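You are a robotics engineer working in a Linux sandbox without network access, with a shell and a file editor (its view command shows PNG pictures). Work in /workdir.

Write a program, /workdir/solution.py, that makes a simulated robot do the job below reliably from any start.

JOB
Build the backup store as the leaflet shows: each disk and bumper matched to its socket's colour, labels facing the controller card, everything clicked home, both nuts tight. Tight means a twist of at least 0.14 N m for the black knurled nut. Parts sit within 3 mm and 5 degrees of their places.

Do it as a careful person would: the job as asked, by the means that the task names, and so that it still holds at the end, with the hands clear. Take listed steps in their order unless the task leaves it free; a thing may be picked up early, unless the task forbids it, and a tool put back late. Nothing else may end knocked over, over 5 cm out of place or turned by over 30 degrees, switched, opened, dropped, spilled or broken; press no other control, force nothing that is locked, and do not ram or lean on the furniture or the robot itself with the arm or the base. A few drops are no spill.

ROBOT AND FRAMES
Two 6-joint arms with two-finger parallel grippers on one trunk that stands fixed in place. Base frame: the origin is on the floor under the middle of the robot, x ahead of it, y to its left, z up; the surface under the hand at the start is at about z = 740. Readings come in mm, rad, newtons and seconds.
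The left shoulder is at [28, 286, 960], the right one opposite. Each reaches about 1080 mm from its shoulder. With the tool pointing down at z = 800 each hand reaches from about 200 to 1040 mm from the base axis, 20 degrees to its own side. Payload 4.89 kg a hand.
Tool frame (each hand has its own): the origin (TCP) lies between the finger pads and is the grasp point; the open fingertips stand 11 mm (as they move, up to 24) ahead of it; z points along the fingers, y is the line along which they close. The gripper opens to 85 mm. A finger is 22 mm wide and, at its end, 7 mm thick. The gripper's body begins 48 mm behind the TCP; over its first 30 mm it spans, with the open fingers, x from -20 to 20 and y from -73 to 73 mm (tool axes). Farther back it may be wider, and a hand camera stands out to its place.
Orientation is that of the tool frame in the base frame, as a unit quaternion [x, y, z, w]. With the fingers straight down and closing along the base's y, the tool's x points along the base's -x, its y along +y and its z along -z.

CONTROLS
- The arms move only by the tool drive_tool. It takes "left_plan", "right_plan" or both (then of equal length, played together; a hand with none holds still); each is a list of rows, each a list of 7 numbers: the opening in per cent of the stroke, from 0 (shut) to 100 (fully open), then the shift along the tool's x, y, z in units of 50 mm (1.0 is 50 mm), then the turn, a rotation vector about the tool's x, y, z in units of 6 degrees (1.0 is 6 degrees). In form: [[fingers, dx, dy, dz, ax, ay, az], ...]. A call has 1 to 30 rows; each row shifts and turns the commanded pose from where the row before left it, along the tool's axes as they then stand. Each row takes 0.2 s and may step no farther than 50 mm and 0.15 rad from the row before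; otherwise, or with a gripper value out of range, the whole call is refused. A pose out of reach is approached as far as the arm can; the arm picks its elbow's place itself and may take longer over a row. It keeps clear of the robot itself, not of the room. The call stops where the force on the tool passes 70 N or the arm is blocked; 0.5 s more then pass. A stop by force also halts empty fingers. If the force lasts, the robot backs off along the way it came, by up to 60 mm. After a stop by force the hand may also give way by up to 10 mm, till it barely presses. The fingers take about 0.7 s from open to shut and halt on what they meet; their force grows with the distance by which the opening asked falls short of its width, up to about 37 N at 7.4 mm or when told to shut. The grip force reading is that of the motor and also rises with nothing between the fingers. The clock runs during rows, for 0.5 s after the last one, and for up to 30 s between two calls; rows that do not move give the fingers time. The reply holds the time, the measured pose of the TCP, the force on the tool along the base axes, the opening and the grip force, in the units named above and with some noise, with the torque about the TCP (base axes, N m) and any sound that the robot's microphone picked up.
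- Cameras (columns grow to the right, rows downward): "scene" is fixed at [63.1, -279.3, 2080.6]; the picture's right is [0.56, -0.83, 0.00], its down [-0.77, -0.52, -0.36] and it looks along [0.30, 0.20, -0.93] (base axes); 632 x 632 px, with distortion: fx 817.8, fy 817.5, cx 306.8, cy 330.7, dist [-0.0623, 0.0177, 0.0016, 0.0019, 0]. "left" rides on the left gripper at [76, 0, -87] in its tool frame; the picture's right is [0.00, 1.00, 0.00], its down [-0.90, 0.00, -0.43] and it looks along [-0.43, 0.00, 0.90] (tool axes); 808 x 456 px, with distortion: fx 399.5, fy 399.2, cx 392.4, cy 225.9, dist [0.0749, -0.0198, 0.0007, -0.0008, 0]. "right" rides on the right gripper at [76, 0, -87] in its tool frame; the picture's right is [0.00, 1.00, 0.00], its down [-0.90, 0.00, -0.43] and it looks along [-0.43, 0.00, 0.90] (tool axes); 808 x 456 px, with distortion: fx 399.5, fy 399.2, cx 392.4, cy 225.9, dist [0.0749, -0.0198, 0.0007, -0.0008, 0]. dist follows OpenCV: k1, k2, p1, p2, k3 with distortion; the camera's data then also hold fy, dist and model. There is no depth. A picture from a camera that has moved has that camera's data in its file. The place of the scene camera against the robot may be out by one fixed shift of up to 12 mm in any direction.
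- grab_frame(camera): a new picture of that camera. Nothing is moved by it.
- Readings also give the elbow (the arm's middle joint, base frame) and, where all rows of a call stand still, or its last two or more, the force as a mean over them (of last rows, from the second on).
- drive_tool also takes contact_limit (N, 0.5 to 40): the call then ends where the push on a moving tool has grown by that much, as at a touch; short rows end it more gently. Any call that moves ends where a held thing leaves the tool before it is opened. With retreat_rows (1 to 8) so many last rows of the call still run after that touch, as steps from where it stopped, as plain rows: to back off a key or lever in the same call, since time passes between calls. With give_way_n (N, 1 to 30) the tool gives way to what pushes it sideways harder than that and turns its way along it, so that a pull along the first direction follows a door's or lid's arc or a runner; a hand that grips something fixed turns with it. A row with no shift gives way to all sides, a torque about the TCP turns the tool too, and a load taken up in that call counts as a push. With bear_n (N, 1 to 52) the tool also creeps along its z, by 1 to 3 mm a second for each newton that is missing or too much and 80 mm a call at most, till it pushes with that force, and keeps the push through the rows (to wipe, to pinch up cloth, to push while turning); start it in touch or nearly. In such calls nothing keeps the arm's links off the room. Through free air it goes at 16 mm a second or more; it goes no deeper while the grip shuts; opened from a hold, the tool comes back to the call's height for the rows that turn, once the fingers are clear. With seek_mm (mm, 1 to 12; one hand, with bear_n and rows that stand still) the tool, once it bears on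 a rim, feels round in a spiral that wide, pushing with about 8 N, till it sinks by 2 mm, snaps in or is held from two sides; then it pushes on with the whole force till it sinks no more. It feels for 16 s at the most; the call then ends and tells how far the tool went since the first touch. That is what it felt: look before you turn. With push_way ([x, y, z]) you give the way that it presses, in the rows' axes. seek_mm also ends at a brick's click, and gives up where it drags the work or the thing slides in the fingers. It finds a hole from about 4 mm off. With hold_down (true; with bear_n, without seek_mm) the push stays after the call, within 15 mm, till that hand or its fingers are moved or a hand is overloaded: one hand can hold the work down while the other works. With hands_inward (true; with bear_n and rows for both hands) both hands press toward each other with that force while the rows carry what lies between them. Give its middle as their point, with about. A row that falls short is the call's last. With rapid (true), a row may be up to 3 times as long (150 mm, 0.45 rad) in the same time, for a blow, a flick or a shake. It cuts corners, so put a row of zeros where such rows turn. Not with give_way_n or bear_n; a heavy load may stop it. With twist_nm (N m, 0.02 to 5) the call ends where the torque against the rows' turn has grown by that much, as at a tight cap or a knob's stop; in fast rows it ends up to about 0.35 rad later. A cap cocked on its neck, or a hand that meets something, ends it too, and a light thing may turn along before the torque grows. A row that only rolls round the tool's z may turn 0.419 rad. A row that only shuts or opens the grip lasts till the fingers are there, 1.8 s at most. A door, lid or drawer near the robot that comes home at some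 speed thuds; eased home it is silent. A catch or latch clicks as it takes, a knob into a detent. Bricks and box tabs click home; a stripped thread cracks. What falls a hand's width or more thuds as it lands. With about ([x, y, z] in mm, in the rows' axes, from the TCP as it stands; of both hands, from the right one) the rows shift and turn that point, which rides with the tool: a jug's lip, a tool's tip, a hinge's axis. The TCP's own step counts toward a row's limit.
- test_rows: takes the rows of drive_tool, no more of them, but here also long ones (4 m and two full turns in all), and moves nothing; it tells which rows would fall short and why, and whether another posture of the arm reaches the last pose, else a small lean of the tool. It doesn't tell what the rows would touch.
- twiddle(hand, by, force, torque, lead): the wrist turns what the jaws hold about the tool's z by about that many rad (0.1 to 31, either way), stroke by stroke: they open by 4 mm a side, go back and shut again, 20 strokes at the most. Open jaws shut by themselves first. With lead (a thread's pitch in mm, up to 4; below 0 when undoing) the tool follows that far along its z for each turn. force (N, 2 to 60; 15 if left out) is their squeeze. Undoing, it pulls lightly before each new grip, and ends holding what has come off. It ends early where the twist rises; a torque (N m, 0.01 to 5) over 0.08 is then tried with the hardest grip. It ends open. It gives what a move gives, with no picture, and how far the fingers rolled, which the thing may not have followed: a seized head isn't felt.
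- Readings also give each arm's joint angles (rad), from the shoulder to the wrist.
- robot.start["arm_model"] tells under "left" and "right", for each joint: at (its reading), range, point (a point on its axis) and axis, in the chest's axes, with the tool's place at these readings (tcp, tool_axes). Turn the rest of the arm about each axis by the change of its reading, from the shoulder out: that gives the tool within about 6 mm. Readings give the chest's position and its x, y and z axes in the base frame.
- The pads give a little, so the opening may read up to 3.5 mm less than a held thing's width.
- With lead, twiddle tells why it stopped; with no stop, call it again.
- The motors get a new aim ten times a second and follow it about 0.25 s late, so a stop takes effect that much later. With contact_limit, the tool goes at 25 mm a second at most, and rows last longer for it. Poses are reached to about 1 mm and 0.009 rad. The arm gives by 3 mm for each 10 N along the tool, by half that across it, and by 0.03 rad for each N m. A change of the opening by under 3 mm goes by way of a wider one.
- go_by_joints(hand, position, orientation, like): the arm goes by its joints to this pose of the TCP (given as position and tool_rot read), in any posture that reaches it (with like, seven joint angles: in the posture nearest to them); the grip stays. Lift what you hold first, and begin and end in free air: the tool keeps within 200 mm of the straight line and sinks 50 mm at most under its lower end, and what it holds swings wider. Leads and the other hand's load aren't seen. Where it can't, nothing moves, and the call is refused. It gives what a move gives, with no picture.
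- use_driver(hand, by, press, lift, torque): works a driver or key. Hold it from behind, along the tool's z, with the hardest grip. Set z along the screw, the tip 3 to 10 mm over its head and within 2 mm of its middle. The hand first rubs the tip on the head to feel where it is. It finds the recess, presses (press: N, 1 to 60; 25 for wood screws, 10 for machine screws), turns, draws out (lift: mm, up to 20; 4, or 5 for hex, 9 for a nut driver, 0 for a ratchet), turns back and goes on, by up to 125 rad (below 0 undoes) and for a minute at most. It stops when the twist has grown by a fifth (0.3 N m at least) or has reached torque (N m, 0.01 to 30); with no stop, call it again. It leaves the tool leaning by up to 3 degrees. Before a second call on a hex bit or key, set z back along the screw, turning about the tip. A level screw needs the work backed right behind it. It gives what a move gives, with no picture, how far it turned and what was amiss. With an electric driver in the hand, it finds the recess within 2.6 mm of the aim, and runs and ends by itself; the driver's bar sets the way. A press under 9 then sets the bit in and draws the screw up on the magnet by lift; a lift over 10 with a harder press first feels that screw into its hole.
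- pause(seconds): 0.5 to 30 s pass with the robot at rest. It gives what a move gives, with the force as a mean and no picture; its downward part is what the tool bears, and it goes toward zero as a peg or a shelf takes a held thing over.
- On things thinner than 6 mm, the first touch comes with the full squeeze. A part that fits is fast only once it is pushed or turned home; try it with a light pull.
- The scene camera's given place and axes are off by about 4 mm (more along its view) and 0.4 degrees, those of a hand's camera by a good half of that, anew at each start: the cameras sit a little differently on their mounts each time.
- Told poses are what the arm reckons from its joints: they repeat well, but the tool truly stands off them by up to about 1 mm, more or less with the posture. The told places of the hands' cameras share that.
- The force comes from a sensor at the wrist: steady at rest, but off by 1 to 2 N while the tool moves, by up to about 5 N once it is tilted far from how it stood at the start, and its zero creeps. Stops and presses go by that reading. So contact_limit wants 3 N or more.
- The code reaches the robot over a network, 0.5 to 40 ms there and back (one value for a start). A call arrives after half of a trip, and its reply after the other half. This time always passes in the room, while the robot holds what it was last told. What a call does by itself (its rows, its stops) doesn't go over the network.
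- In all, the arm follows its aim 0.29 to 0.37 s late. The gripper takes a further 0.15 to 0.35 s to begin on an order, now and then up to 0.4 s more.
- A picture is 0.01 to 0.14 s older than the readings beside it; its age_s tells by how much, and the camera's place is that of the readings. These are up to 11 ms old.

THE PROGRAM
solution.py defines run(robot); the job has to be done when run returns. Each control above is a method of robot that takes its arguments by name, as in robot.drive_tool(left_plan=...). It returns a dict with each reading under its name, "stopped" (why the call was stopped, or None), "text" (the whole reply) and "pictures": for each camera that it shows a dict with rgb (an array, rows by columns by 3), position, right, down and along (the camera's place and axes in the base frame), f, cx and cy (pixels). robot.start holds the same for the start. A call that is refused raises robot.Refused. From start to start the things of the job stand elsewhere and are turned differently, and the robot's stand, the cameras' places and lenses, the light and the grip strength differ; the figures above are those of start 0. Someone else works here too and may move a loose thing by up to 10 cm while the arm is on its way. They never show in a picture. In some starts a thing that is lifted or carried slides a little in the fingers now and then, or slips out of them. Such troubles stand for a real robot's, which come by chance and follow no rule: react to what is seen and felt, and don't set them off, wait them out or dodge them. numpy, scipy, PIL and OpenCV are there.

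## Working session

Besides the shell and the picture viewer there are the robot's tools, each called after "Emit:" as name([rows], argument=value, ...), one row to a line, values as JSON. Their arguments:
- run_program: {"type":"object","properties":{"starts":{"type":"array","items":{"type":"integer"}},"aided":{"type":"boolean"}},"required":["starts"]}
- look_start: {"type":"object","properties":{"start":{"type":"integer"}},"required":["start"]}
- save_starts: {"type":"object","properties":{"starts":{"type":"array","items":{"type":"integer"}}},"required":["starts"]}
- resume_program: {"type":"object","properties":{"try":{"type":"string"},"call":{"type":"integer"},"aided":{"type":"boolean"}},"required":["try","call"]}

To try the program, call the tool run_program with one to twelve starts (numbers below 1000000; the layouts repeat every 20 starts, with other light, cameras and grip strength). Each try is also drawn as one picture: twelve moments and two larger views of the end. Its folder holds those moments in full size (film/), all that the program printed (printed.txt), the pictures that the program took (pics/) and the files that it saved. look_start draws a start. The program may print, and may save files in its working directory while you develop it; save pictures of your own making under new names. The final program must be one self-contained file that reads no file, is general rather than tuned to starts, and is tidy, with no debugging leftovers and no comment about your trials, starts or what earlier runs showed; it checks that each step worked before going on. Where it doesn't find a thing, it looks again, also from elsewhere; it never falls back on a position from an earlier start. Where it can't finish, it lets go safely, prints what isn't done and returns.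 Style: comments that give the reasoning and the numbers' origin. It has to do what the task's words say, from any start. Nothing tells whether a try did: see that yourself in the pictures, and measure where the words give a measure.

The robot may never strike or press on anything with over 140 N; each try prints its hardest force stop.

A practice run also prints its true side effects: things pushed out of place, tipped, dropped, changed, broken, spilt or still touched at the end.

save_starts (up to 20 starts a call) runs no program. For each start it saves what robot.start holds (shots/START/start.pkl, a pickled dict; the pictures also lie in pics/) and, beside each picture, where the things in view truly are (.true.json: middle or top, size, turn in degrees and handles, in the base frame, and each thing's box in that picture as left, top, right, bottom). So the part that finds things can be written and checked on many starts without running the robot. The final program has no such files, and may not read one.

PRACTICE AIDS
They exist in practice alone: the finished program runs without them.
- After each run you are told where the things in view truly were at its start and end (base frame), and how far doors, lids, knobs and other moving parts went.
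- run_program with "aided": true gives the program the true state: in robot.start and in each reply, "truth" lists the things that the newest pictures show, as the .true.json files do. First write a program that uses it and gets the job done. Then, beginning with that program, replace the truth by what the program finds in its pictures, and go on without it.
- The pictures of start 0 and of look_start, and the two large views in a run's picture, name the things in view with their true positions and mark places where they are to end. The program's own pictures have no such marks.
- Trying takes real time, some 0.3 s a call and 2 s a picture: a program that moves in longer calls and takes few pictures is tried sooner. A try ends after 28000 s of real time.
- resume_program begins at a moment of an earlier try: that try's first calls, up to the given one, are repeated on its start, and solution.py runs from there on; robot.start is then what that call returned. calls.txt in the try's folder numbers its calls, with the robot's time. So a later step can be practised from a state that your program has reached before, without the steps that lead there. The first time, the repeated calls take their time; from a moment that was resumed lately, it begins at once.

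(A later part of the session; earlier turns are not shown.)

```bash
cd /workdir; cat src/c_vision.py src/d_parts.py
```

```text
# ------------------------------------------------------------------ pictures

def balanced(rgb):
    """The picture scaled so that the bench, its commonest bluish colour, has its usual one."""
    coarse = cv2.resize(rgb, None, fx=.125, fy=.125, interpolation=cv2.INTER_AREA).reshape(-1, 3).astype(float) + 1
    blue, green = coarse[:, 2] / coarse[:, 0], coarse[:, 1] / coarse[:, 0]
    bench = coarse[(blue > 1.1) & (blue < 2.6) & (green > 1.08) & (coarse[:, 2] > .9 * coarse[:, 1])
                   & (coarse[:, 1] > 55)]
    if len(bench) < 50:
        return rgb.astype(np.float32)
    tint = np.median(bench / bench[:, 1:2], 0)
    return (rgb * (PAINT['bench'] / (tint * np.percentile(bench[:, 1], 60)))).astype(np.float32)


class View:
    """One picture of a hand camera, with the camera's pose and the hand's pose and opening."""

    def __init__(self, picture, hand=None, tool=None, opening=85.):
        self.hand, self.tool, self.opening = hand, tool, opening
        self.told = np.eye(4)
        axes = np.array([picture['right'], picture['down'], picture['along']], float).T
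        self.told[:3, :3] = Rotation.from_matrix(axes).as_matrix()
        self.told[:3, 3] = picture['position']
        self.camera = self.told
        self.focal = np.array([picture['f'], picture.get('fy', picture['f'])], float)
        self.centre = np.array([picture['cx'], picture['cy']], float)
        self.dist = np.array(picture.get('dist', np.zeros(5)), float)
        self.raw = np.asarray(picture['rgb'])
        self.image = balanced(self.raw)
        self.size = np.array(self.image.shape[1::-1])

    def evidence(self):
        return Evidence(self)

    def pixels(self, in_camera):
        """Where points given in the camera's frame show (OpenCV's lens model)."""
        depth = np.maximum(in_camera[..., 2], 1.)
        x, y = np.clip(in_camera[..., 0] / depth, -1.6, 1.6), np.clip(in_camera[..., 1] / depth, -1.2, 1.2)
        k1, k2, p1, p2, k3 = self.dist
        r = x * x + y * y
        gain = 1 + r * (k1 + r * (k2 + r * k3))
        return self.centre + self.focal * np.stack([x * gain + 2 * p1 * x * y + p2 * (r + 2 * x * x),
                                                    y * gain + p1 * (r + 2 * y * y) + 2 * p2 * x * y], -1)

    def project(self, points):
        return self.pixels(apply(inv(self.camera), points))

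    def rays(self, pixels):
        """Unit rays through pixels, in the base frame."""
        K = np.array([[self.focal[0], 0, self.centre[0]], [0, self.focal[1], self.centre[1]], [0, 0, 1]])
        flat = cv2.undistortPoints(np.asarray(pixels, float).reshape(-1, 1, 2), K, self.dist)[:, 0]
        return unit(np.c_[flat, np.ones(len(flat))]) @ self.camera[:3, :3].T

    def inside(self, pixels, margin=2):
        return np.all((pixels >= margin) & (pixels <= self.size - 1 - margin), -1)

    def sample(self, pixels, image=None):
        """Interpolated values at an array of pixels of any shape."""
        image = self.image if image is None else image
        flat = pixels.reshape(-1, 2).astype(np.float32)
        grid = np.resize(flat, (len(flat) // 1024 + 1, 1024, 2))        # remap takes under 32767 a side
        out = cv2.remap(image, grid, None, cv2.INTER_LINEAR, borderMode=cv2.BORDER_REPLICATE)
        return out.reshape(-1, *image.shape[2:])[:len(flat)].reshape(*pixels.shape[:-1], *image.shape[2:])


# ------------------------------------------------------------------ fitting shapes to edges

def cast(bodies, origin, rays):
    """Distance, paint, face normal and number of what each ray meets first among (shape, pose) pairs (bench: -1)."""
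    depth = np.where(rays[:, 2] < -1e-3, (BENCH_Z - origin[2]) / np.minimum(rays[:, 2], -1e-3), 1e4) + .3
    paint, body = np.full(len(rays), PAINT_INDEX['bench']), np.full(len(rays), -1)
    normal = np.tile([0., 0., 1.], (len(rays), 1))
    for k, (shape, T) in enumerate(bodies):
        o, d = apply(inv(T), origin), rays @ T[:3, :3]
        near = np.flatnonzero(np.isfinite(enter_boxes(shape.bounds[None], o, d)[0][:, 0]))
        if len(near):
            t, p, n = shape.hit(o, d[near])
            first = t < depth[near]
            chosen = near[first]
            depth[chosen], paint[chosen], normal[chosen], body[chosen] = t[first], p[first], n[first] @ T[:3, :3].T, k
    return depth, paint, normal, body


def shaded(paint, normal):
    """The colour to expect: the light comes from above, so upright faces show about 0.6 as bright."""
    return PAINT_RGB[paint] * (.6 + .4 * np.maximum(normal[:, 2], -.3))[:, None]


class Outline:
    """The points of a shape's edges that a view should show, each with the change of colour across it."""

    def __init__(self, view, shape, T, others, reach, clear=2.5):
        self.view = view
        eye = view.camera[:3, 3]
        points, tangents = shape.edges(apply(inv(T), eye))
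        world = apply(T, points)
        at = view.project(world)
        along = view.project(apply(T, points + tangents)) - at
        end_on = norm(along) * norm(world - eye) / view.focal[0] < .15
        keep = view.inside(at, 4) & ~end_on & ((world - eye) @ view.camera[:3, 2] > 20)
        points, world, at, along = points[keep], world[keep], at[keep], unit(along[keep])
        across = along[:, ::-1] * [1, -1]
        self.points, self.at, self.across, self.change = points, at, across, np.zeros((len(at), 3))
        if not len(at):
            return
        bodies = [(shape, T)] + list(others) + gripper_bodies(view)
        steps = np.array([-clear, -.8, .8, clear])
        rays = np.r_[unit(world - eye), view.rays(at + steps[:, None, None] * across)]
        depth, paint, normal, body = cast(bodies, eye, rays)
        colour = shaded(paint, normal).reshape(5, -1, 3)
        paint, own = paint.reshape(5, -1), body.reshape(5, -1) == 0
        # What lies behind the shape is taken from the picture, just beyond where the edge is sought.
        for side, near, far in ((-1, 2, 1), (1, 3, 4)):
            behind = view.sample(at + side * (reach + np.array([1., 2.]))[:, None, None] * across).mean(0)
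            colour[near][~own[near]] = behind[~own[near]]
            colour[far][~own[far]] = behind[~own[far]]
        change = colour[3] - colour[2]
        # A second edge close by would pull the measure toward itself, unless it is much the fainter one.
        crowd = np.maximum(norm(colour[1] - colour[2]), norm(colour[4] - colour[3]))
        hidden = (paint == PAINT_INDEX['unknown']) & (own | (body.reshape(5, -1) > len(others)))
        keep = ((depth[:len(at)] > norm(world - eye) - 1.) & (norm(change) > 18) & (crowd < .45 * norm(change))
                & ~hidden.any(0) & (own[2] | own[3]))
        self.points, self.at, self.across, self.change = points[keep], at[keep], across[keep], change[keep]

    def profile(self, reach):
        """Offsets across each edge (px) and how steeply the picture changes there in the expected way."""
        offsets = np.arange(-reach - 1, reach + 1.01, .5)
        along = self.across[:, ::-1] * [-1, 1]
        pixels = (self.at[:, None, None] + offsets[None, :, None, None] * self.across[:, None, None]
                  + np.array([-2, -.7, .7, 2])[None, None, :, None] * along[:, None, None])
        level = np.einsum('nkc,nc->nk', self.view.sample(pixels).mean(2), unit(self.change))
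        return offsets[1:-1], level[:, 2:] - level[:, :-2]

    def match(self, reach):
        """Find each edge within reach px: sets found (pixels) and weight (0 where none shows)."""
        self.found, self.weight = self.at, np.zeros(len(self.at))
        if not len(self.at):
            return self
        offsets, slope = self.profile(reach)
        middle = slope[:, 1:-1]
        peak = (middle >= slope[:, :-2]) & (middle > slope[:, 2:])
        # A blurred edge climbs by about 0.4 of its step per px; steeper ones are no likelier to be ours.
        usual = .4 * norm(self.change)[:, None]
        merit = peak * np.minimum(middle, usual) * np.exp(-.5 * (offsets[1:-1] / reach) ** 2)
        best, row = merit.argmax(1) + 1, np.arange(len(slope))
        before, top, after = slope[row, best - 1], slope[row, best], slope[row, best + 1]
        fine = np.clip(.5 * (before - after) / np.minimum(before - 2 * top + after, -1e-6), -1, 1)
        self.found = self.at + (offsets[best] + .5 * fine)[:, None] * self.across
        shows = (merit.max(1) > 0) & (top > np.maximum(3., .18 * usual[:, 0]))
        self.weight = shows * np.clip(top / 20., .2, 1.)
        return self

    def misses(self, in_camera):
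        """Distance (px) from each edge, with the shape at this pose in the camera's frame, to the one found."""
        return np.sum((self.view.pixels(apply(in_camera, self.points)) - self.found) * self.across, 1)


def solve(misses, weight, x, sigma, scale):
    """Robust least squares (Tukey's weights, cut off at scale px), with x drawn to 0 by its spread sigma.

    Returns x and its covariance. An edge point counts as good to 0.6 px: neighbours share their errors."""
    free = np.flatnonzero(sigma > 0)
    x = x.copy()
    for cut in (2.5 * scale, 1.5 * scale, scale, scale):
        r = misses(x)
        J = np.array([(misses(x + 1e-3 * np.eye(len(x))[k]) - r) / 1e-3 for k in free]).T
        w = weight * np.maximum(1 - (r / cut) ** 2, 0) ** 2 / .6 ** 2
        H = J.T @ (w[:, None] * J) + np.diag(sigma[free] ** -2.)
        x[free] -= np.linalg.solve(H, J.T @ (w * r) + x[free] / sigma[free] ** 2)
    spread = np.zeros((len(x), len(x)))
    spread[np.ix_(free, free)] = np.linalg.inv(H)
    return x, spread


class Fit:
    """A shape's pose refined on the edges in some views.

    sigma is how far the guess may be off: mm along, then degrees about, the axes of frame (0: not at all).
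    share is the part of the expected edge points that were found within 1 px."""

    def __init__(self, views, shape, guess, sigma, others=(), reaches=(6, 3, 1.5), frame=np.eye(4), start=None):
        sigma = np.asarray(sigma, float)
        pivot = apply(inv(frame) @ guess, shape.middle)

        def placed(x):
            return frame @ nudged(inv(frame) @ guess, x, pivot)

        def misses(x):
            T = placed(x)
            return np.concatenate([o.misses(inv(o.view.camera) @ T) for o in self.outlines])

        x = np.zeros(6) if start is None else start
        for reach in reaches:
            self.outlines = [Outline(v, shape, placed(x), others, reach).match(reach) for v in views]
            weight = np.concatenate([o.weight for o in self.outlines])
            x, self.spread = solve(misses, weight, x, sigma, max(.5 * reach, 1.))
        self.pose, self.step = placed(x), x
        self.residual = misses(x)
        self.good = (np.abs(self.residual) < 1) & (weight > 0)
        self.count = int(self.good.sum())
        self.expected = len(weight)
        self.share = self.count / max(self.expected, 1)


def calibrate(views, base, mount):
    """The camera's true place on the hand and the base's pose, from views of the base from several sides."""
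    sigma = np.array([3, 3, .1, .05, .05, 2] + [3, 3, 3, .5, .5, .5])       # the base lies flat on the bench

    def placed(x):
        return nudged(base, x[:6], base[:3, 3]), mount @ pose(x[6:9], x[9:])

    def misses(x):
        T, camera = placed(x)
        return np.concatenate([o.misses(inv(o.view.tool @ camera) @ T) for o in outlines])

    x = np.zeros(12)
    for reach in (8, 4, 2, 1.5, None):
        for view in views:
            view.camera = view.tool @ placed(x)[1]
        if reach:
            outlines = [Outline(v, BASE, placed(x)[0], (), reach).match(reach) for v in views]
            weight = np.concatenate([o.weight for o in outlines])
            x, _ = solve(misses, weight, x, sigma, max(.5 * reach, 1.))
    return *placed(x), np.mean((np.abs(misses(x)) < 1) & (weight > 0))


# ------------------------------------------------------------------ the parts
# Sizes are measured in the hand cameras' pictures. Each part's origin is the middle of its foot, and its x points
# the way the base's x does once it is seated: from the fan toward the card.

PLATE = 12.                                     # the base plate's thickness
POST_X, POST_SHOULDER, POST_TOP = 114., 132., 147.
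WALL_Y, FAN_X, FILTER_X, CARD_X = 37.4, -78., -98., 80.
SOCKET_X = dict(red=-42., green=-14., blue=14., yellow=42.)


def fence(x0, x1, y0, y1, height, outer):
    """A piece of a black guide on the base, 3 mm thick; its top slopes in, leaving 1 mm along the outer side."""
    rim = dict(x0=(x0, x0 + 1, y0, y1), x1=(x1 - 1, x1, y0, y1), y0=(x0, x1, y0, y0 + 1), y1=(x0, x1, y1 - 1, y1))
    return [('black', x0, x1, y0, y1, PLATE, PLATE + height - 1.5),
            ('black', *rim[outer], PLATE + height - 1.5, PLATE + height)]


def bracket(x, width):
    """The U-shaped guide at one side of the fan or the filter."""
    x0, x1 = x - width / 2 - 3.4, x + width / 2 + 3.4
    return (fence(x0, x0 + 3, 28.5, 38.4, 12.6, 'x0') + fence(x1 - 3, x1, 28.5, 38.4, 12.6, 'x1')
            + fence(x0, x1, 35.4, 38.4, 12.6, 'y1'))


BASE = Shape(
    [block('white', 247.4, 107.4, 0, PLATE), block('mat', 92, 34, PLATE, 13.3)]
    + mirrored(fence(-62.3, 62.3, 28.1, 31.1, 5.3, 'y0') + fence(-62.3, 62.3, 43.7, 46.7, 5.3, 'y1')
               + bracket(FAN_X, 15) + bracket(FILTER_X, 6), y=True)
    + mirrored(fence(59.3, 62.3, 28.1, 46.7, 5.3, 'x1') + fence(52.4, 55.4, 15.5, 25.4, 4.6, 'x1')
               + fence(45.5, 55.4, 22.4, 25.4, 4.6, 'y1'), x=True, y=True),
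    rods=[('steel', x, 0, *size) for x in (-POST_X, POST_X)
          for size in ((4.9, PLATE, POST_SHOULDER), (2.4, POST_SHOULDER, POST_TOP))],
    blunt=[block('unknown', 8, 63, PLATE, 21, CARD_X), block('unknown', 248.4, 108.4, 0, 1)]
    + mirrored([('unknown', 118, 124.2, 48, 54.2, 0, PLATE + .2)], x=True, y=True))

# The base as it shows from afar, where its thin guides and posts are no help.
FAR_BASE = Shape([block('white', 247.4, 107.4, 0, PLATE), block('mat', 92, 34, PLATE, 13.3)],
                 blunt=mirrored([('unknown', -106, 106, 22, 48, PLATE, 13)], y=True))

BACKPLANE = Shape([block('board', 103.8, 43.8, 0, 1.6)]
                  + [block(colour, 8.9, 41.9, 1.6, 8.5, x) for colour, x in SOCKET_X.items()],
                  blunt=[block('unknown', 3, 32, 8.5, 8.55, x) for x in SOCKET_X.values()])

WALL = Shape([block('slate', 117.6, 12, 0, 8.5), block('slate', 117.4, 3.3, 8.5, 60.3), block('slate', 117.4, 1, 60.3, 62)]
             + [block('slate', *size, x + side * 7.4) for x in SOCKET_X.values() for side in (-1, 1)
                for size in ((3.7, 11.8, 8.5, 59.4), (1, 11.5, 59.4, 62))], hull=(117.6, 12, 0, 62))

FAN = Shape([block('black', 15.2, 69.6, 0, 69.6)],
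            blunt=[block('unknown', 15.3, 62, 10, 60), block('unknown', 15.3, 50, 4, 66),
                   block('black', 15.4, 16, 25, 45), block('paper', .1, 10, 25.5, 44.5, 7.7)])

FILTER = Shape([block('white', 6, 70.3, 0, 69), block('white', 3.6, 24, 69, 88), block('mat', 6.1, 59.8, 7.5, 64)],
               blunt=[block('unknown', 6.2, 3, 7.5, 64)])

CARD = Shape([block('olive', 1.6, 56.4, 0, 80), block('maroon', .1, 56.4, 5, 80, .8)]
             + [block('white', 6.1, 14.1, 63, 80, 3.85, y) for y in (-14.1, 14.1)],
             blunt=[block('unknown', 6, 25, 27, 52, 3.8), block('unknown', 1.8, 56.5, 0, 6)])


def disk_shape(colour):
    return Shape([block('silver', 9.55, 70.3, 0, 99.5), block(colour, 9.65, 62, 72, 89.2),
                  block('board', .1, 60.3, 1, 41, -4.8)], blunt=[block('paper', .1, 59, 20, 67, 4.8)])


def racked_disk_shape(colour):
    """A disk among its neighbours in the rack, which hide its lower part."""
    return Shape([block('silver', 9.55, 70.3, 0, 99.5), block(colour, 9.65, 62, 72, 89.2)],
                 blunt=[block('unknown', 9.7, 70.4, 0, 70)])


def bumper_shape(colour):
    return Shape([block(colour, 15.3, 75.8, 0, 13.7)])


BAR = Shape([block('white', 248, 44, 0, 4.2), block('black', 89.8, 12, 18, 25.2)]
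            + [block('black', 9.8, 12, 4.2, 18, x) for x in (-40, 40)],
            blunt=mirrored([('unknown', 118, 124.2, 16, 22.2, 0, 4.3)], x=True, y=True),
            rods=[('black', x, 0, 2.8, 4.2, 4.25) for x in (-POST_X, POST_X)])

NUT = Shape(rods=[('knurl', 0, 0, 10.8, 0, 17)], spacing=2.)

# The wooden stands on which parts wait; they matter only as things to keep clear of.
DISK_RACK = Shape(blunt=[block('wood', 168, 90, 0, 6)]
                  + mirrored([block('wood', 16, 10, 6, 20, x, 34) for x in (21, 63)], x=True, y=True))
FAN_RACK = Shape(blunt=[block('wood', 160, 90, 0, 6)]
                 + mirrored([block('wood', 22, 10, 6, 20, 54, 34), block('wood', 13, 10, 6, 20, 0, 34)], x=True, y=True))
BLOCK = Shape(blunt=[block('wood', 80, 30, 0, 10)])
```

```bash
cd /workdir; cat src/e_search.py src/f_hand.py
```

```text
# ------------------------------------------------------------------ finding shapes by their colours

def tones(rgb):
    """Lightness and two tints; shade changes the first and leaves the others (12 is the cameras' black level)."""
    red, green, blue = np.moveaxis(np.log(np.asarray(rgb, np.float32) + 12), -1, 0)
    return (red + green + blue) / 3, red - green, blue - green


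def strangeness(seen, paint, darkest, brightest, palest=.55):
    """By how many spreads the tones seen differ from a paint's, which may be shaded, or paled by print and blur."""
    light, red, blue = tones(PAINT_RGB[paint])
    grey = tones(PAINT['white'])
    tint = np.array([red - grey[1], blue - grey[2]])
    red, blue = seen[1] - grey[1], seen[2] - grey[2]
    strength = np.clip((red * tint[0] + blue * tint[1]) / (tint @ tint + 1e-6), palest, 1.1)
    spread = .025 + .07 * norm(tint) + 1.2 * np.exp(-seen[0])           # dark pixels are grainier
    off = np.maximum(np.maximum(seen[0] - light - brightest, light + darkest - seen[0]), 0) / .08
    return np.sqrt(off ** 2 + ((red - strength * tint[0]) ** 2 + (blue - strength * tint[1]) ** 2) / spread ** 2)


class Evidence:
    """A view without its lens distortion, telling for each pixel and paint: 1 it is that paint, -1 it is not."""

    def __init__(self, view):
        grid = np.stack(np.meshgrid(*map(np.arange, view.size)), -1)
        source = view.pixels(np.dstack([(grid - view.centre) / view.focal, np.ones(grid.shape[:2])]) * 100)
        self.tones = tones(cv2.remap(cv2.blur(view.image, (3, 3)), source.astype(np.float32), None, cv2.INTER_LINEAR))
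        seen = view.inside(source, 0).astype(np.uint8)
        for shape, T in gripper_bodies(view):
            for box in shape.blocks:
                corners = apply(inv(view.camera) @ T, list(itertools.product(*box.T)))
                flat = view.centre + view.focal * corners[:, :2] / corners[:, 2:]
                cv2.fillConvexPoly(seen, cv2.convexHull(flat.astype(np.int32)), 0)
        seen[[0, -1]] = seen[:, [0, -1]] = 0
        self.seen, self.focal, self.centre = seen.astype(np.int8), view.focal.tolist(), (view.centre + .5).tolist()
        self.from_bench = strangeness(self.tones, PAINT_INDEX['bench'], -.7, .2, .9)
        self.layers, self.ready = np.zeros((len(PAINT), 2, *seen.shape), np.int8), set()

    def locate(self, x, y, z):
        """The number of the pixel that shows each point of the camera's frame, and whether it is in sight."""
        height, width = self.seen.shape
        z = np.maximum(z, 1)
        at = (np.clip(y / z * self.focal[1] + self.centre[1], 0, height - 1).astype(np.int32) * width
              + np.clip(x / z * self.focal[0] + self.centre[0], 0, width - 1).astype(np.int32))
        return at, self.seen.take(at)

    def read(self, paints, upward, x, y, z):
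        """The evidence for paints on upward or other faces at points of the camera's frame; whether each is in sight."""
        for paint in set(paints.tolist()) - self.ready:
            for layer, shade in zip(self.layers[paint], ((-.85, -.05), (-.3, .2))):
                strange = strangeness(self.tones, paint, *shade)
                layer[:] = np.clip(np.minimum(3.2, self.from_bench) - strange, -1, 1) * 100 * self.seen
            self.ready.add(paint)
        at, seen = self.locate(x, y, z)
        return self.layers.take(at + (2 * paints + upward) * self.seen.size) * np.float32(.01), seen


@functools.cache
def swatch(shape, count):
    """About count points at which to test a shape: on its skin, and in a halo 4 mm outside the edges of its hull.

    Returns the points, two normals for each, their paints and their groups: one for each paint, and the last for
    the halo. A point of the halo lies outside the outline when its first face is in sight and its second is not."""
    points, normals, paints = shape.skin
    known = paints != PAINT_INDEX['unknown']
    kinds, areas = np.unique(paints[known], return_counts=True)
    shares = .6 * count * areas ** .3 / np.sum(areas ** .3)         # small patches tell like shapes apart
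    rows = [(*points[k], *normals[k], 0, 0, 0, kind, group) for group, kind in enumerate(kinds)
            for k in np.flatnonzero(paints == kind)[:int(shares[group]) + 1]]
    half = np.ptp(shape.hull, axis=0) / 2 + 4
    faces = np.r_[np.eye(3), -np.eye(3)]
    for first, second in itertools.product(faces, faces):
        along = np.cross(first, second)
        many = int(.05 * count * abs(along @ half) / half.sum() + .7 * along.any())
        for s in (2 * np.arange(many) + 1) / max(many, 1) - 1:
            point = shape.hull.mean(0) + (first + second + along * s) * half
            nearest = np.argmin(norm(points - point) + 1e3 * (normals @ first < .5))
            if known[nearest]:
                rows.append((*point, *first, *second, paints[nearest], len(kinds)))
    rows = np.array(rows, np.float32)
    groups = np.eye(len(kinds) + 1, dtype=np.float32)[rows[:, 10].astype(int)]
    return rows[:, :3], rows[:, 3:6], rows[:, 6:9], rows[:, 9].astype(np.int32), groups


def agreement(views, shape, poses, count=1000, others=None):
    """For each pose, from 1 to -1, how well the views show the shape's paints on it and other ones around it.

    With others, what those bodies and the shape itself hide at the first pose is left out."""
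    points, first, second, paints, groups = swatch(shape, count)
    halo = groups[:, -1] > 0
    total, mass = np.zeros((2, len(poses), groups.shape[1]))
    for view in views:
        placed = inv(view.camera) @ poses
        middle = placed[:, :3] @ np.r_[shape.middle, 1]
        reach = np.ptp(shape.bounds, axis=0).max() / 2
        sighted = np.all(np.abs(middle[:, :2]) < middle[:, 2:] * view.size / view.focal / 2 + reach, 1)
        bare = True
        if others is not None and sighted.any():
            way = apply(poses[0], points) - view.camera[:3, 3]
            bare = halo | (cast([(shape, poses[0])] + others, view.camera[:3, 3], unit(way))[0] > norm(way) - 2)
        for some in np.array_split(np.flatnonzero(sighted), sighted.sum() * count // 50000 + 1):
            T = placed[some, :3].astype(np.float32)
            eye = -np.einsum('nij,ni->nj', T[:, :, :3], T[:, :, 3])
            facing, flank = [(eye @ n.T - np.sum(points * n, 1)) / norm(eye)[:, None] for n in (first, second)]
            weight = np.where(halo, (facing > 0) & (flank < 0), np.maximum(facing, 0)) * bare
            x, y, z = (T.reshape(-1, 4) @ np.c_[points, np.ones_like(points[:, 0])].T).reshape(
                -1, 3, len(points)).transpose(1, 0, 2)
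            value, seen = view.evidence.read(paints, poses[some, 2, :3] @ first.T > .6, x, y, z)
            total[some] += (weight * value) @ groups
            mass[some] += (weight * seen) @ groups
    total[:, -1] *= -1
    # The worst group counts most; one that is barely in sight tells nothing either way.
    return -np.log(np.mean(np.exp(-1.5 * total / (mass + .06 * groups.sum(0) + 1e-6)), 1)) / 1.5


def jostled(shape, T, steps, frame):
    """Many poses: T shifted by steps[:, :3] and turned by steps[:, 3:] about its middle, in the axes of frame."""
    turns = Rotation.from_rotvec(steps[:, 3:] @ frame[:3, :3].T, degrees=True).as_matrix()
    poses = np.tile(T, (len(steps), 1, 1))
    poses[:, :3, :3] = turns @ T[:3, :3]
    poses[:, :3, 3] = apply(T, shape.middle) + steps[:, :3] @ frame[:3, :3].T - poses[:, :3, :3] @ shape.middle
    return poses


def climb(views, shape, T, sigma, frame=np.eye(4), others=None, rounds=7, crowd=48):
    """The best agreement near a pose, and its pose: rounds of random tries, the first as far off as sigma."""
    random = np.random.default_rng(0)
    for scale in np.geomspace(1, .12, rounds):
        steps = random.normal(size=(crowd, 6)) * np.asarray(sigma) * scale
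        steps[0] = 0
        poses = jostled(shape, T, steps, frame)
        scores = agreement(views, shape, poses, 300, others)
        T = poses[scores.argmax()]
    return agreement(views, shape, T[None], 1000, others)[0], T


def likeliest(views, shape, middles, most):
    """Of these places for a shape's middle, those where the views best agree on one of its paints."""
    kinds = np.unique(shape.paints[shape.paints != PAINT_INDEX['unknown']]).repeat(2)
    total, mass = np.zeros(len(middles)), np.full(len(middles), .5)
    for view in views:
        value, seen = view.evidence.read(kinds, np.arange(len(kinds)) % 2,
                                         *apply(inv(view.camera), middles).T[:, :, None])
        total, mass = total + value.max(1), mass + seen[:, 0]
    best = np.argsort(-total / mass)[:most]
    return middles[best[total[best] > 0]]


def search(views, shape, tries, sigma, most, others=()):
    """The likeliest poses of a shape that the other bodies leave room for, with their agreement, best first.

    tries lists pairs of rotations and places for the middle of its hull; each is tried with each."""
    poses = []
    for turns, middles in tries:
        some = np.tile(np.eye(4), (len(middles), len(turns), 1, 1))
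        some[..., :3, :3] = turns
        some[..., :3, 3] = middles[:, None] - turns @ shape.hull.mean(0)
        poses.append(some.reshape(-1, 4, 4))
    poses = np.concatenate(poses)
    for count, kept in ((40, 15000), (150, 4000)):
        poses = poses[np.argsort(-agreement(views, shape, poses, count))[:kept]]
    found = []
    while len(poses) and len(found) < most:
        if overlap(shape, poses[0], others) < .15:
            found.append(climb(views, shape, poses[0], sigma))
        # Poses within 18 mm and 30 degrees lead to the same top; so do all at its place if it is round.
        apart = norm(poses[:, :3] @ np.r_[shape.middle, 1] - apply(poses[0], shape.middle))
        alike = np.einsum('nij,ij->n', poses[:, :3, :3], poses[0, :3, :3]) > 2.73
        if not len(shape.boxes):
            alike = np.abs(poses[:, :3, 2] @ poses[0, :3, 2]) > .87
        poses = poses[(apart > 18) | ~alike]
    return sorted(found, key=lambda f: -f[0])


def bench_outline(views):
    """The corners (x, y) of the bench's top as far as it was seen: the hull of the large patches of its colour."""
    grid = np.stack(np.meshgrid(np.arange(0, 1300, 8.), np.arange(-900, 900, 8.), [BENCH_Z]), -1)[:, :, 0]
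    votes = np.zeros(grid.shape[:2])
    for view in views:
        evidence = view.evidence
        at, seen = evidence.locate(*np.moveaxis(apply(inv(view.camera), grid), -1, 0))
        votes += np.where(evidence.from_bench.take(at) < 2, 1, -.5) * seen
    patches = cv2.morphologyEx((votes > 0).astype(np.uint8), cv2.MORPH_OPEN, np.ones((3, 3)))
    _, labels, stats, _ = cv2.connectedComponentsWithStats(patches)
    large = (stats[:, cv2.CC_STAT_AREA] > 100)[labels] & (patches > 0)
    return cv2.convexHull(grid[large][:, :2].astype(np.float32))[:, 0]


def inside_by(outline, places):
    """How far each place lies inside a convex outline (below 0: outside)."""
    inward = unit(np.roll(outline, -1, 0) - outline)[:, ::-1] * [-1, 1]
    return np.min(places @ inward.T - np.sum(outline * inward, 1), 1)


# ------------------------------------------------------------------ the arms

STROKE = 85.                                    # mm between the pads at 100 per cent
DOWN = pose(turn=(0, 180, 0))                   # fingers down, closing along y, the camera toward the robot
MOUNT = pose((76, 0, -87), (0, -25.5, 0)) @ spin(90)        # the camera in the tool's frame, as drawn
ROW_MM, ROW_DEG = 45., 8.                       # a row may step 50 mm and 0.15 rad
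WRIST_LIMIT = 168.                              # the last joint turns 175 degrees either way


class Trouble(Exception):
    """A step did not work; the text says how."""


def heading(tool):
    """The tool's turn about the vertical, 0 with the camera toward the robot."""
    return np.degrees(np.arctan2(-tool[0, 1], tool[1, 1]))


class Hand:
    """One arm: its latest readings, its moves and its camera."""

    def __init__(self, robot, name):
        self.robot, self.name = robot, name
        self.side = 1 if name == 'left' else -1
        self.shoulder = np.r_[robot.start['arm_model'][name]['point'][0][:2], robot.start['chest position'][2]]
        self.mount = MOUNT
        self.aim = STROKE
        self.clicked = False
        self.note(robot.start)
        self.goal = self.tool.copy()

    def note(self, reply):
        self.reply, self.stopped = reply, reply['stopped']
        self.tool = np.eye(4)
        self.tool[:3, :3] = Rotation.from_quat(reply[self.name + '_tool_rot']).as_matrix()
        self.tool[:3, 3] = reply[self.name + '_position']
        self.force = np.array(reply.get(self.name + '_mean force', reply[self.name + '_force']), float)
        self.opening = reply[self.name + '_grip_width']
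        self.clicked |= 'snap' in reply['text']

    @property
    def position(self):
        return self.tool[:3, 3].copy()

    def pan(self, tool):
        """The shoulder's angle for this pose: the arm's plane passes 134 mm beside the wrist (arm_model)."""
        x, y, _ = tool[:3, 3] - 242. * tool[:3, 2] - self.shoulder
        return np.degrees(np.arctan2(-self.side * y, x) - np.arcsin(min(1., 134. / np.hypot(x, y))))

    def slack(self, tool):
        """The reach to spare (mm): upper arm and forearm make 813, and the first wrist joint lies 100 mm off the tool's axis."""
        pan = np.radians(self.pan(tool))
        plane = np.array([[np.cos(pan), -self.side * np.sin(pan), 0], [0, 0, 1]])
        out, up = unit(plane @ tool[:3, 2])
        return 813. - norm(plane @ (tool[:3, 3] - 242. * tool[:3, 2] - self.shoulder) - 100. * np.array([-up, out]))

    def wrist(self, tool):
        """The last joint's angle for this pose."""
        return wrap(self.pan(tool) + self.side * heading(tool))

    def path(self, start, end, speed):
        """Poses from start to end, a row apart, easing in and out and turning the way the wrist allows."""
        yaws = [self.side * (self.wrist(T) - self.pan(T)) for T in (start, end)]
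        leans = [spin(-yaw) @ T for yaw, T in zip(yaws, (start, end))]
        lean = turn_of(inv(leans[0]) @ leans[1])
        rows = max(norm(end[:3, 3] - start[:3, 3]) / speed, (abs(yaws[1] - yaws[0]) + norm(lean)) / ROW_DEG)
        steps = np.ones(max(int(np.ceil(rows)), 1))
        if len(steps) > 1:
            steps = np.r_[.5, steps[1:], .5]
        poses = []
        for s in np.cumsum(steps) / steps.sum():
            T = spin(yaws[0] + s * (yaws[1] - yaws[0])) @ leans[0] @ pose(turn=s * lean)
            T[:3, 3] = start[:3, 3] + s * (end[:3, 3] - start[:3, 3])
            poses.append(T)
        return poses

    def drive(self, poses, **options):
        """Run through these poses, a row each. False if the robot stopped short.

        Rows count from the commanded pose, kept here as goal: the measured one strays from it by the joints' play."""
        for k in range(0, len(poses), 30):
            rows, start = [], self.goal
            for T in poses[k:k + 30]:
                step, self.goal = inv(self.goal) @ T, T
                rows.append([float(v) for v in (100 * self.aim / STROKE, *step[:3, 3] / 50, *turn_of(step) / 6)])
            self.note(self.robot.drive_tool(**{self.name + '_plan': rows}, **options))
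            if self.stopped and 'as far along as the tool got' in self.stopped:
                way = unit(self.goal[:3, 3] - start[:3, 3])
                self.goal = shift(*(way * (way @ (self.position - self.goal[:3, 3])))) @ self.goal
            elif self.stopped:
                self.goal = self.tool.copy()
            if self.stopped:
                return False
        return True

    def move(self, *targets, speed=ROW_MM, rest=1, **options):
        """Go straight from target to target; still rows let the lagging arm round no corner and come to rest."""
        poses = [self.goal]
        for T in targets:
            poses += self.path(poses[-1], T, speed) + [T] * rest
        return self.drive(poses[1:], **options)

    def go(self, *targets, **options):
        """A move through free air, repeated from the measured pose if the hand ends farther off than its play."""
        for _ in range(3):
            if not self.move(*targets, **options):
                return False
            error = inv(self.goal) @ self.tool
            if norm(error[:3, 3]) < 1.6 and norm(turn_of(error)) < .7:
                break
            self.goal, targets = self.tool.copy(), targets[-1:]
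        return True

    def settle(self, target, **options):
        """Bring the measured pose, not just the commanded one, to a target close by."""
        for _ in range(3):
            error = inv(target) @ self.tool
            if norm(error[:3, 3]) < .3 and norm(turn_of(error)) < .25:
                break
            if not self.move(target @ inv(self.tool) @ self.goal, **options):
                return False
        return True

    def grip(self, opening):
        self.aim = float(np.clip(opening, 0, STROKE))
        self.drive([self.goal])

    def look(self):
        view = View(self.robot.grab_frame(camera=self.name)['pictures'][self.name], self.name, None, self.opening)
        # The camera's axes are told to more digits than the tool's; its place is taken from the tool's.
        self.tool[:3, :3] = view.told[:3, :3] @ MOUNT[:3, :3].T
        view.tool = self.tool.copy()
        view.camera = view.tool @ self.mount
        return view

    def viewpoint(self, target, distance, yaw=0., lean=25.5):
        """A viewpoint within reach: where need be, the hand stays nearer its shoulder."""
        tool = viewpoint(target, distance, yaw, lean)
        while self.slack(tool) < 12:
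            tool = shift(*unit(self.shoulder[:2] - tool[:2, 3]) * 10) @ tool
        return tool


def viewpoint(target, distance, yaw=0., lean=25.5):
    """The tool's pose that has the camera this far from the target, its axis leaning this much from the vertical."""
    tool = spin(yaw) @ pose(turn=(0, 25.5 - lean, 0)) @ DOWN
    camera = tool @ MOUNT
    return shift(*(np.asarray(target, float) - distance * camera[:3, 2] - camera[:3, 3])) @ tool
```

```bash
cd /workdir; cat src/g_holds.py src/h_scene.py; cat dev/rec.py
```

```text
# ------------------------------------------------------------------ holds

def surface(boxes, spacing):
    """Points on the faces of boxes (x0, x1, y0, y1, z0, z1)."""
    points = []
    for box in np.reshape(boxes, (-1, 3, 2)):
        grid = np.array(list(itertools.product(*[np.linspace(a, b, int(np.ceil(abs(b - a) / spacing)) + 1)
                                                 for a, b in box])))
        points.append(grid[np.isclose(grid[:, :, None], box).any((1, 2))])
    return np.concatenate(points)


@functools.cache
def gripper_points(width, opening):
    """Points on the room that the gripper takes between these two openings, in the tool's frame.

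    All but the pads is drawn 3 mm larger than it is, and the pads end 1.5 mm short of what they hold."""
    inner, outer, tip = width / 2 + 1.5, opening / 2, fingertip(width)
    wide = max(outer + 33, 64)
    side = np.r_[surface([-11, 11, inner, outer + 7, tip - 34, tip], 5.5),
                 surface([-11, 11, outer + 7, outer + 16, tip - 34, fingertip(opening) - 10], 7),
                 surface([-22, 22, inner, outer + 30, -45, tip - 34], 8)]
    behind = np.r_[surface([-23, 23, -wide, wide, -78, -45], 9), surface([-42, 42, -45, 45, -170, -78], 15),
                   surface([55, 100, -28, 28, -115, -70], 12)]          # the body, the wrist and the camera
    return np.r_[side, side * [1, -1, 1], behind]


def clearance(points, bodies, enough=15.):
    """The least distance from points to the bench and to bodies, as far as it is under enough."""
    least = min(enough, points[:, 2].min() - BENCH_Z)
    for shape, T in bodies:
        own = apply(inv(T), points)
        own = own[np.all((own > shape.bounds[0] - enough) & (own < shape.bounds[1] + enough), 1)]
        if len(own):
            least = min(least, shape.distance(own).min())
    return least


@dataclasses.dataclass
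class Hold:
    """A way to hold a part: the tool's pose in the part's frame, the width held, and how poor a hold it is."""
    tool: np.ndarray
    width: float
    cost: float

    def opening(self, margin):
        return min(self.width + 2 * margin, STROKE)

    def points(self, margin):
        return gripper_points(self.width, self.opening(margin))


def holds_across(axis, box, cost=0., deepest=28.):
    """Holds on a box (x0, x1, y0, y1, z0, z1) of a part, closing along one axis, from all round and at several depths."""
    box = np.reshape(box, (3, 2)).astype(float)
    closing, first = np.eye(3)[axis], np.eye(3)[1 if axis == 2 else 2]
    face = np.array(list(itertools.product(*[[box[k].mean()] if k == axis else np.linspace(*box[k], 25)
                                             for k in range(3)])))
    holds = []
    for angle, depth, sign in itertools.product(range(0, 360, 15), (28, 22, 17, 14, 11.5, 9, 6, 4), (1, -1)):
        along = -pose(turn=angle * closing)[:3, :3] @ first
        tool = np.eye(4)
        tool[:3, :3] = np.array([np.cross(sign * closing, along), sign * closing, along]).T
        flat = face @ tool[:3, :3]
        tips = flat[:, 2].min() + depth
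        if depth > deepest or tips > flat[:, 2].max() + 11:
            continue
        between = flat[flat[:, 2] <= tips]
        across, width = between[:, 0].mean(), np.ptp(box[axis])
        tool[:3, 3] = tool[:3, :3] @ (across, flat[0, 1], tips - fingertip(width))
        # The longer the stretch that the pads cover, the farther the part may slide before it is lost.
        covered = tips - between[np.abs(between[:, 0] - across) <= 11, 2].min()
        holds.append(Hold(tool, width, cost + np.log(28 / max(covered, 1.))))
    return holds


class Part:
    """A piece of the store: how it looks, how it may be held, where it belongs and where it is.

    seat is its foot's place on the base; its guides begin rim above that; at first it waits at the height stand.
    turns are those about its z that leave it the same."""

    def __init__(self, name, shape, seat, rim, holds, stand=0., turns=(0, 180), clicks=True, waiting=None):
        self.name, self.shape, self.seat, self.rim, self.holds = name, shape, shift(*seat), rim, holds
        self.stand, self.turns, self.clicks, self.waiting = stand, turns, clicks, waiting or shape
        self.pose, self.seated = None, False

    @property
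    def middle(self):
        return apply(self.pose, self.shape.middle)


def parts_in_order():
    """The parts in the order of the leaflet's steps."""
    colours = ('yellow', 'blue', 'green', 'red')
    wall = holds_across(1, (-9, 9, -5.9, 5.9, 8.5, 62)) + holds_across(2, (-58, 58, -2, 2, 0, 62), 1)
    disk = holds_across(1, (-4.8, 4.8, -35.15, 35.15, 0, 99.5)) + holds_across(0, (-4.8, 4.8, -35, 35, 0, 99.5), 1)
    bumper = holds_across(1, (-7.6, 7.6, -37.9, 37.9, 0, 13.7))
    nut = holds_across(1, (-3, 3, -10.8, 10.8, 0, 17))
    return [
        # The backplane's two middle sockets are held: beside the board there is no room between the guides.
        Part('backplane', BACKPLANE, (0, 0, 13.6), 3, holds_across(0, (-18.5, 18.5, -21, 21, 1.6, 8.5))
             + holds_across(1, (-52, 52, -21.9, 21.9, 0, 8.5), 2), stand=10, turns=(0,)),
        *[Part('wall', WALL, (0, y, PLATE), 5.3, wall) for y in (WALL_Y, -WALL_Y)],
        Part('fan', FAN, (FAN_X, 0, PLATE), 12.6, holds_across(1, (-7.6, 7.6, -34.8, 34.8, 0, 69.6))
             + holds_across(2, (-7.6, 7.6, -34.8, 34.8, 0, 69.6), 1), stand=6, turns=(0,), clicks=False),
        Part('filter', FILTER, (FILTER_X, 0, PLATE), 12.6, holds_across(1, (-1.8, 1.8, -12, 12, 69, 88))
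             + holds_across(1, (-3, 3, -35.15, 35.15, 0, 69), 1), stand=6, clicks=False),
        Part('card', CARD, (CARD_X, 0, PLATE), 9, holds_across(1, (-.8, .8, -28.2, 28.2, 6, 80))
             + holds_across(1, (.8, 6.9, -21.15, 21.15, 63, 80), 1), stand=6, turns=(0,), clicks=False),
        *[Part(colour + ' disk', disk_shape(colour), (SOCKET_X[colour], 0, 23), 51, disk, stand=6, turns=(0,),
               waiting=racked_disk_shape(colour)) for colour in colours],
        *[Part(colour + ' bumper', bumper_shape(colour), (SOCKET_X[colour], 0, 117), 6, bumper) for colour in colours],
        Part('bar', BAR, (0, 0, 131.5), POST_TOP - 131.5, holds_across(1, (-30, 30, -6, 6, 18, 25.2))
             + holds_across(1, (-30, 30, -22, 22, 0, 4.2), 1), clicks=False),
        *[Part('nut', NUT, (x, 0, 135.5), POST_TOP - 135.5, nut, turns=range(0, 360, 45), clicks=False)
          for x in (-POST_X, POST_X)]]


# ------------------------------------------------------------------ what is where

UPRIGHT, TUMBLED = (2.5, 2.5, 0, 0, 0, 4), (3, 3, 3, 8, 8, 8)       # how far the tries of a search lie apart
SHOWS = .95                 # a part counts as seen from this measure on; look-alikes stay under about 1
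STANCES = [pose(turn=turn) for turn in ((0, 0, 0), (0, 90, 0), (0, -90, 0), (90, 0, 0), (-90, 0, 0), (180, 0, 0))]


def grid_around(centre, radius, step):
    places = np.stack(np.meshgrid(*[np.arange(-radius, radius + 1, step)] * 2), -1).reshape(-1, 2)
    return places[norm(places) <= radius] + centre[:2]


def standing(shape, stance, height=0.):
    """The pose in which a shape, turned so, rests at this height with the middle of its hull over the origin."""
    return shift(*-apply(stance, shape.hull.mean(0))[:2],
                 BENCH_Z + height - apply(stance, shape.corners)[:, 2].min()) @ stance


def lying_tries(views, shape, rest, places):
    """What search has to try for a shape that rests in this way at one of the places."""
    step = 15 if np.ptp(shape.bounds, axis=0).max() < 90 else 10
    middles = np.c_[places, np.full(len(places), apply(rest, shape.hull.mean(0))[2])]
    return (np.array([(spin(yaw) @ rest)[:3, :3] for yaw in range(0, 360, step)]),
            likeliest(views, shape, middles, 15000))


class Scene:
    """What is known of the bench: its outline, the base, the stands and the parts."""

    def __init__(self):
        self.parts = parts_in_order()
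        self.outline, self.base, self.stands = None, None, []

    def place(self, part):
        return self.base @ part.seat if part.seated else part.pose

    def bodies(self, without=None):
        return [(BASE, self.base)] + self.stands + [(part.shape, self.place(part)) for part in self.parts
                                                    if part is not without and self.place(part) is not None]

    def find_base(self, views):
        places = grid_around(np.array([600., 0.]), 450, 8.)
        found = search(views, FAR_BASE, [lying_tries(views, FAR_BASE, shift(z=BENCH_Z), places)], UPRIGHT, 4)
        self.base_found = found
        if found and found[0][0] > .5:
            self.base = found[0][1]
        return self.base is not None

    def either_way(self, views, shape, T, others, lead=0.):
        """T, or T turned end for end if the views favour that by more than lead."""
        both = [T, T @ spin(180)]
        scores = [agreement(views, shape, S[None], 2000, others)[0] for S in both]
        return both[int(scores[1] > scores[0] + lead)]

    def measure(self, views, part, T, sigma, shape=None):
        """Refine a part's pose by its colours, then by its edges. Returns how well it shows and the pose.

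        The first is the agreement plus the share of the edges found: over 1.2 for a part in plain sight."""
        others, shape = self.bodies(part), shape or part.shape
        T = climb(views, shape, T, sigma, others=others)[1]
        fit = Fit(views, shape, T, np.maximum(sigma, .3), others, (4, 2, 1.5))
        return agreement(views, shape, fit.pose[None], 1000, others)[0] + fit.count / (fit.expected + 10), fit.pose

    def free(self, places, part, margin):
        """Those of the places that lie on the bench and under no other known thing."""
        keep = inside_by(self.outline, places) > -25            # the bench has a rim of another colour
        for shape, T in self.bodies(part):
            if shape not in dict(self.stands) or not part.stand:
                own = apply(inv(T), np.c_[places, np.full(len(places), apply(T, shape.middle)[2])])
                keep &= ~np.all((own > shape.bounds[0] - margin) & (own < shape.bounds[1] + margin), 1)
        return places[keep]

    def find(self, part, views, centre, radius):
        """Search the views for a part that stands as at the start, within radius of the centre. True if found."""
        part.pose, shape = None, part.waiting
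        places = self.free(grid_around(centre, radius, 8. if shape is BAR else 4.), part, 3)
        tries = [lying_tries(views, shape, standing(shape, STANCES[0], part.stand), places)]
        found = search(views, shape, tries, UPRIGHT, 8, self.bodies(part))
        shown = [self.measure(views, part, T, (1, 1, .3, 1, 1, 1), shape)
                 for score, T in found[:5] if score > found[0][0] - .25]
        part.shown = shown
        shows, T = max(shown + [(0, None)], key=lambda s: s[0])
        if shows > SHOWS:
            part.pose = T
        return part.pose is not None

    def find_all(self, views):
        """Search for every part that is not known yet; the plainest first, which rule out places for the rest."""
        for kind in ('backplane', 'disk', 'filter', 'fan', 'bar', 'bumper', 'wall', 'card', 'nut'):
            some = [part for part in self.parts if part.name.endswith(kind)]
            for part in some:
                if self.place(part) is None:
                    self.find(part, views, self.base[:3, 3], 620)
            stand = dict(disk=DISK_RACK, filter=FAN_RACK, backplane=BLOCK).get(kind)
            if stand and all(part.pose is not None for part in some) and stand not in dict(self.stands):
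                middle = np.mean([part.pose[:2, 3] for part in some], 0)
                self.stands.append((stand, shift(*middle, BENCH_Z) @ spin(yaw_of(some[0].pose))))
        for part in self.parts:
            if len(part.turns) == 1 and part.pose is not None and not part.seated:
                part.pose = self.either_way(views, part.shape, part.pose, self.bodies(part))


# ---- development only: log and save what the hands see
import pickle as _pk, time as _time
np.set_printoptions(precision=2, suppress=True, linewidth=200)
_look, _note = Hand.look, Hand.note
_N = [0]
TAG = ['']
_LOG = open('log.txt', 'w')
def log(*a):
    print(*a, file=_LOG); _LOG.flush()
def _saving_look(self):
    v = _look(self); _N[0] += 1; v.name = '%03d_%s_%s' % (_N[0], self.name[0], TAG[0].replace(' ', '-'))
    _pk.dump(dict(rgb=v.raw, told=v.told, tool=v.tool, camera=v.camera, hand=v.hand, opening=v.opening, focal=v.focal, centre=v.centre, dist=v.dist), open(v.name + '.view', 'wb'))
    return v
Hand.look = _saving_look
def _logging_note(self, reply):
    _note(self, reply)
    extra = [l for l in reply['text'].split('\n') if not l.startswith(('left', 'right', 'chest', 'time'))]
    e = inv(getattr(self, 'goal', self.tool)) @ self.tool
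    f = lambda v, n=1: ','.join('%.*f' % (n, q) for q in v)
    log(' %.0f %s %s h%.0f e%s/%s F%s M%s w%.1f q%.0f %s' % (reply['time'], self.name[0], f(self.tool[:3, 3]), heading(self.tool), f(self.tool[:3, :3] @ e[:3, 3]), f(turn_of(e)), f(self.force, 0), f(reply[self.name + '_moment'], 2), self.opening, reply[self.name + '_finger_force'], ' | '.join(extra).replace("the force on the tool changed by as much as was asked; the commanded pose now lies on the row's line, as far along as the tool got", 'TOUCH')))
Hand.note = _logging_note
def P(T):
    return '(%s / %s)' % (','.join('%.2f' % q for q in T[:3, 3]), ','.join('%.2f' % q for q in turn_of(T)))
```

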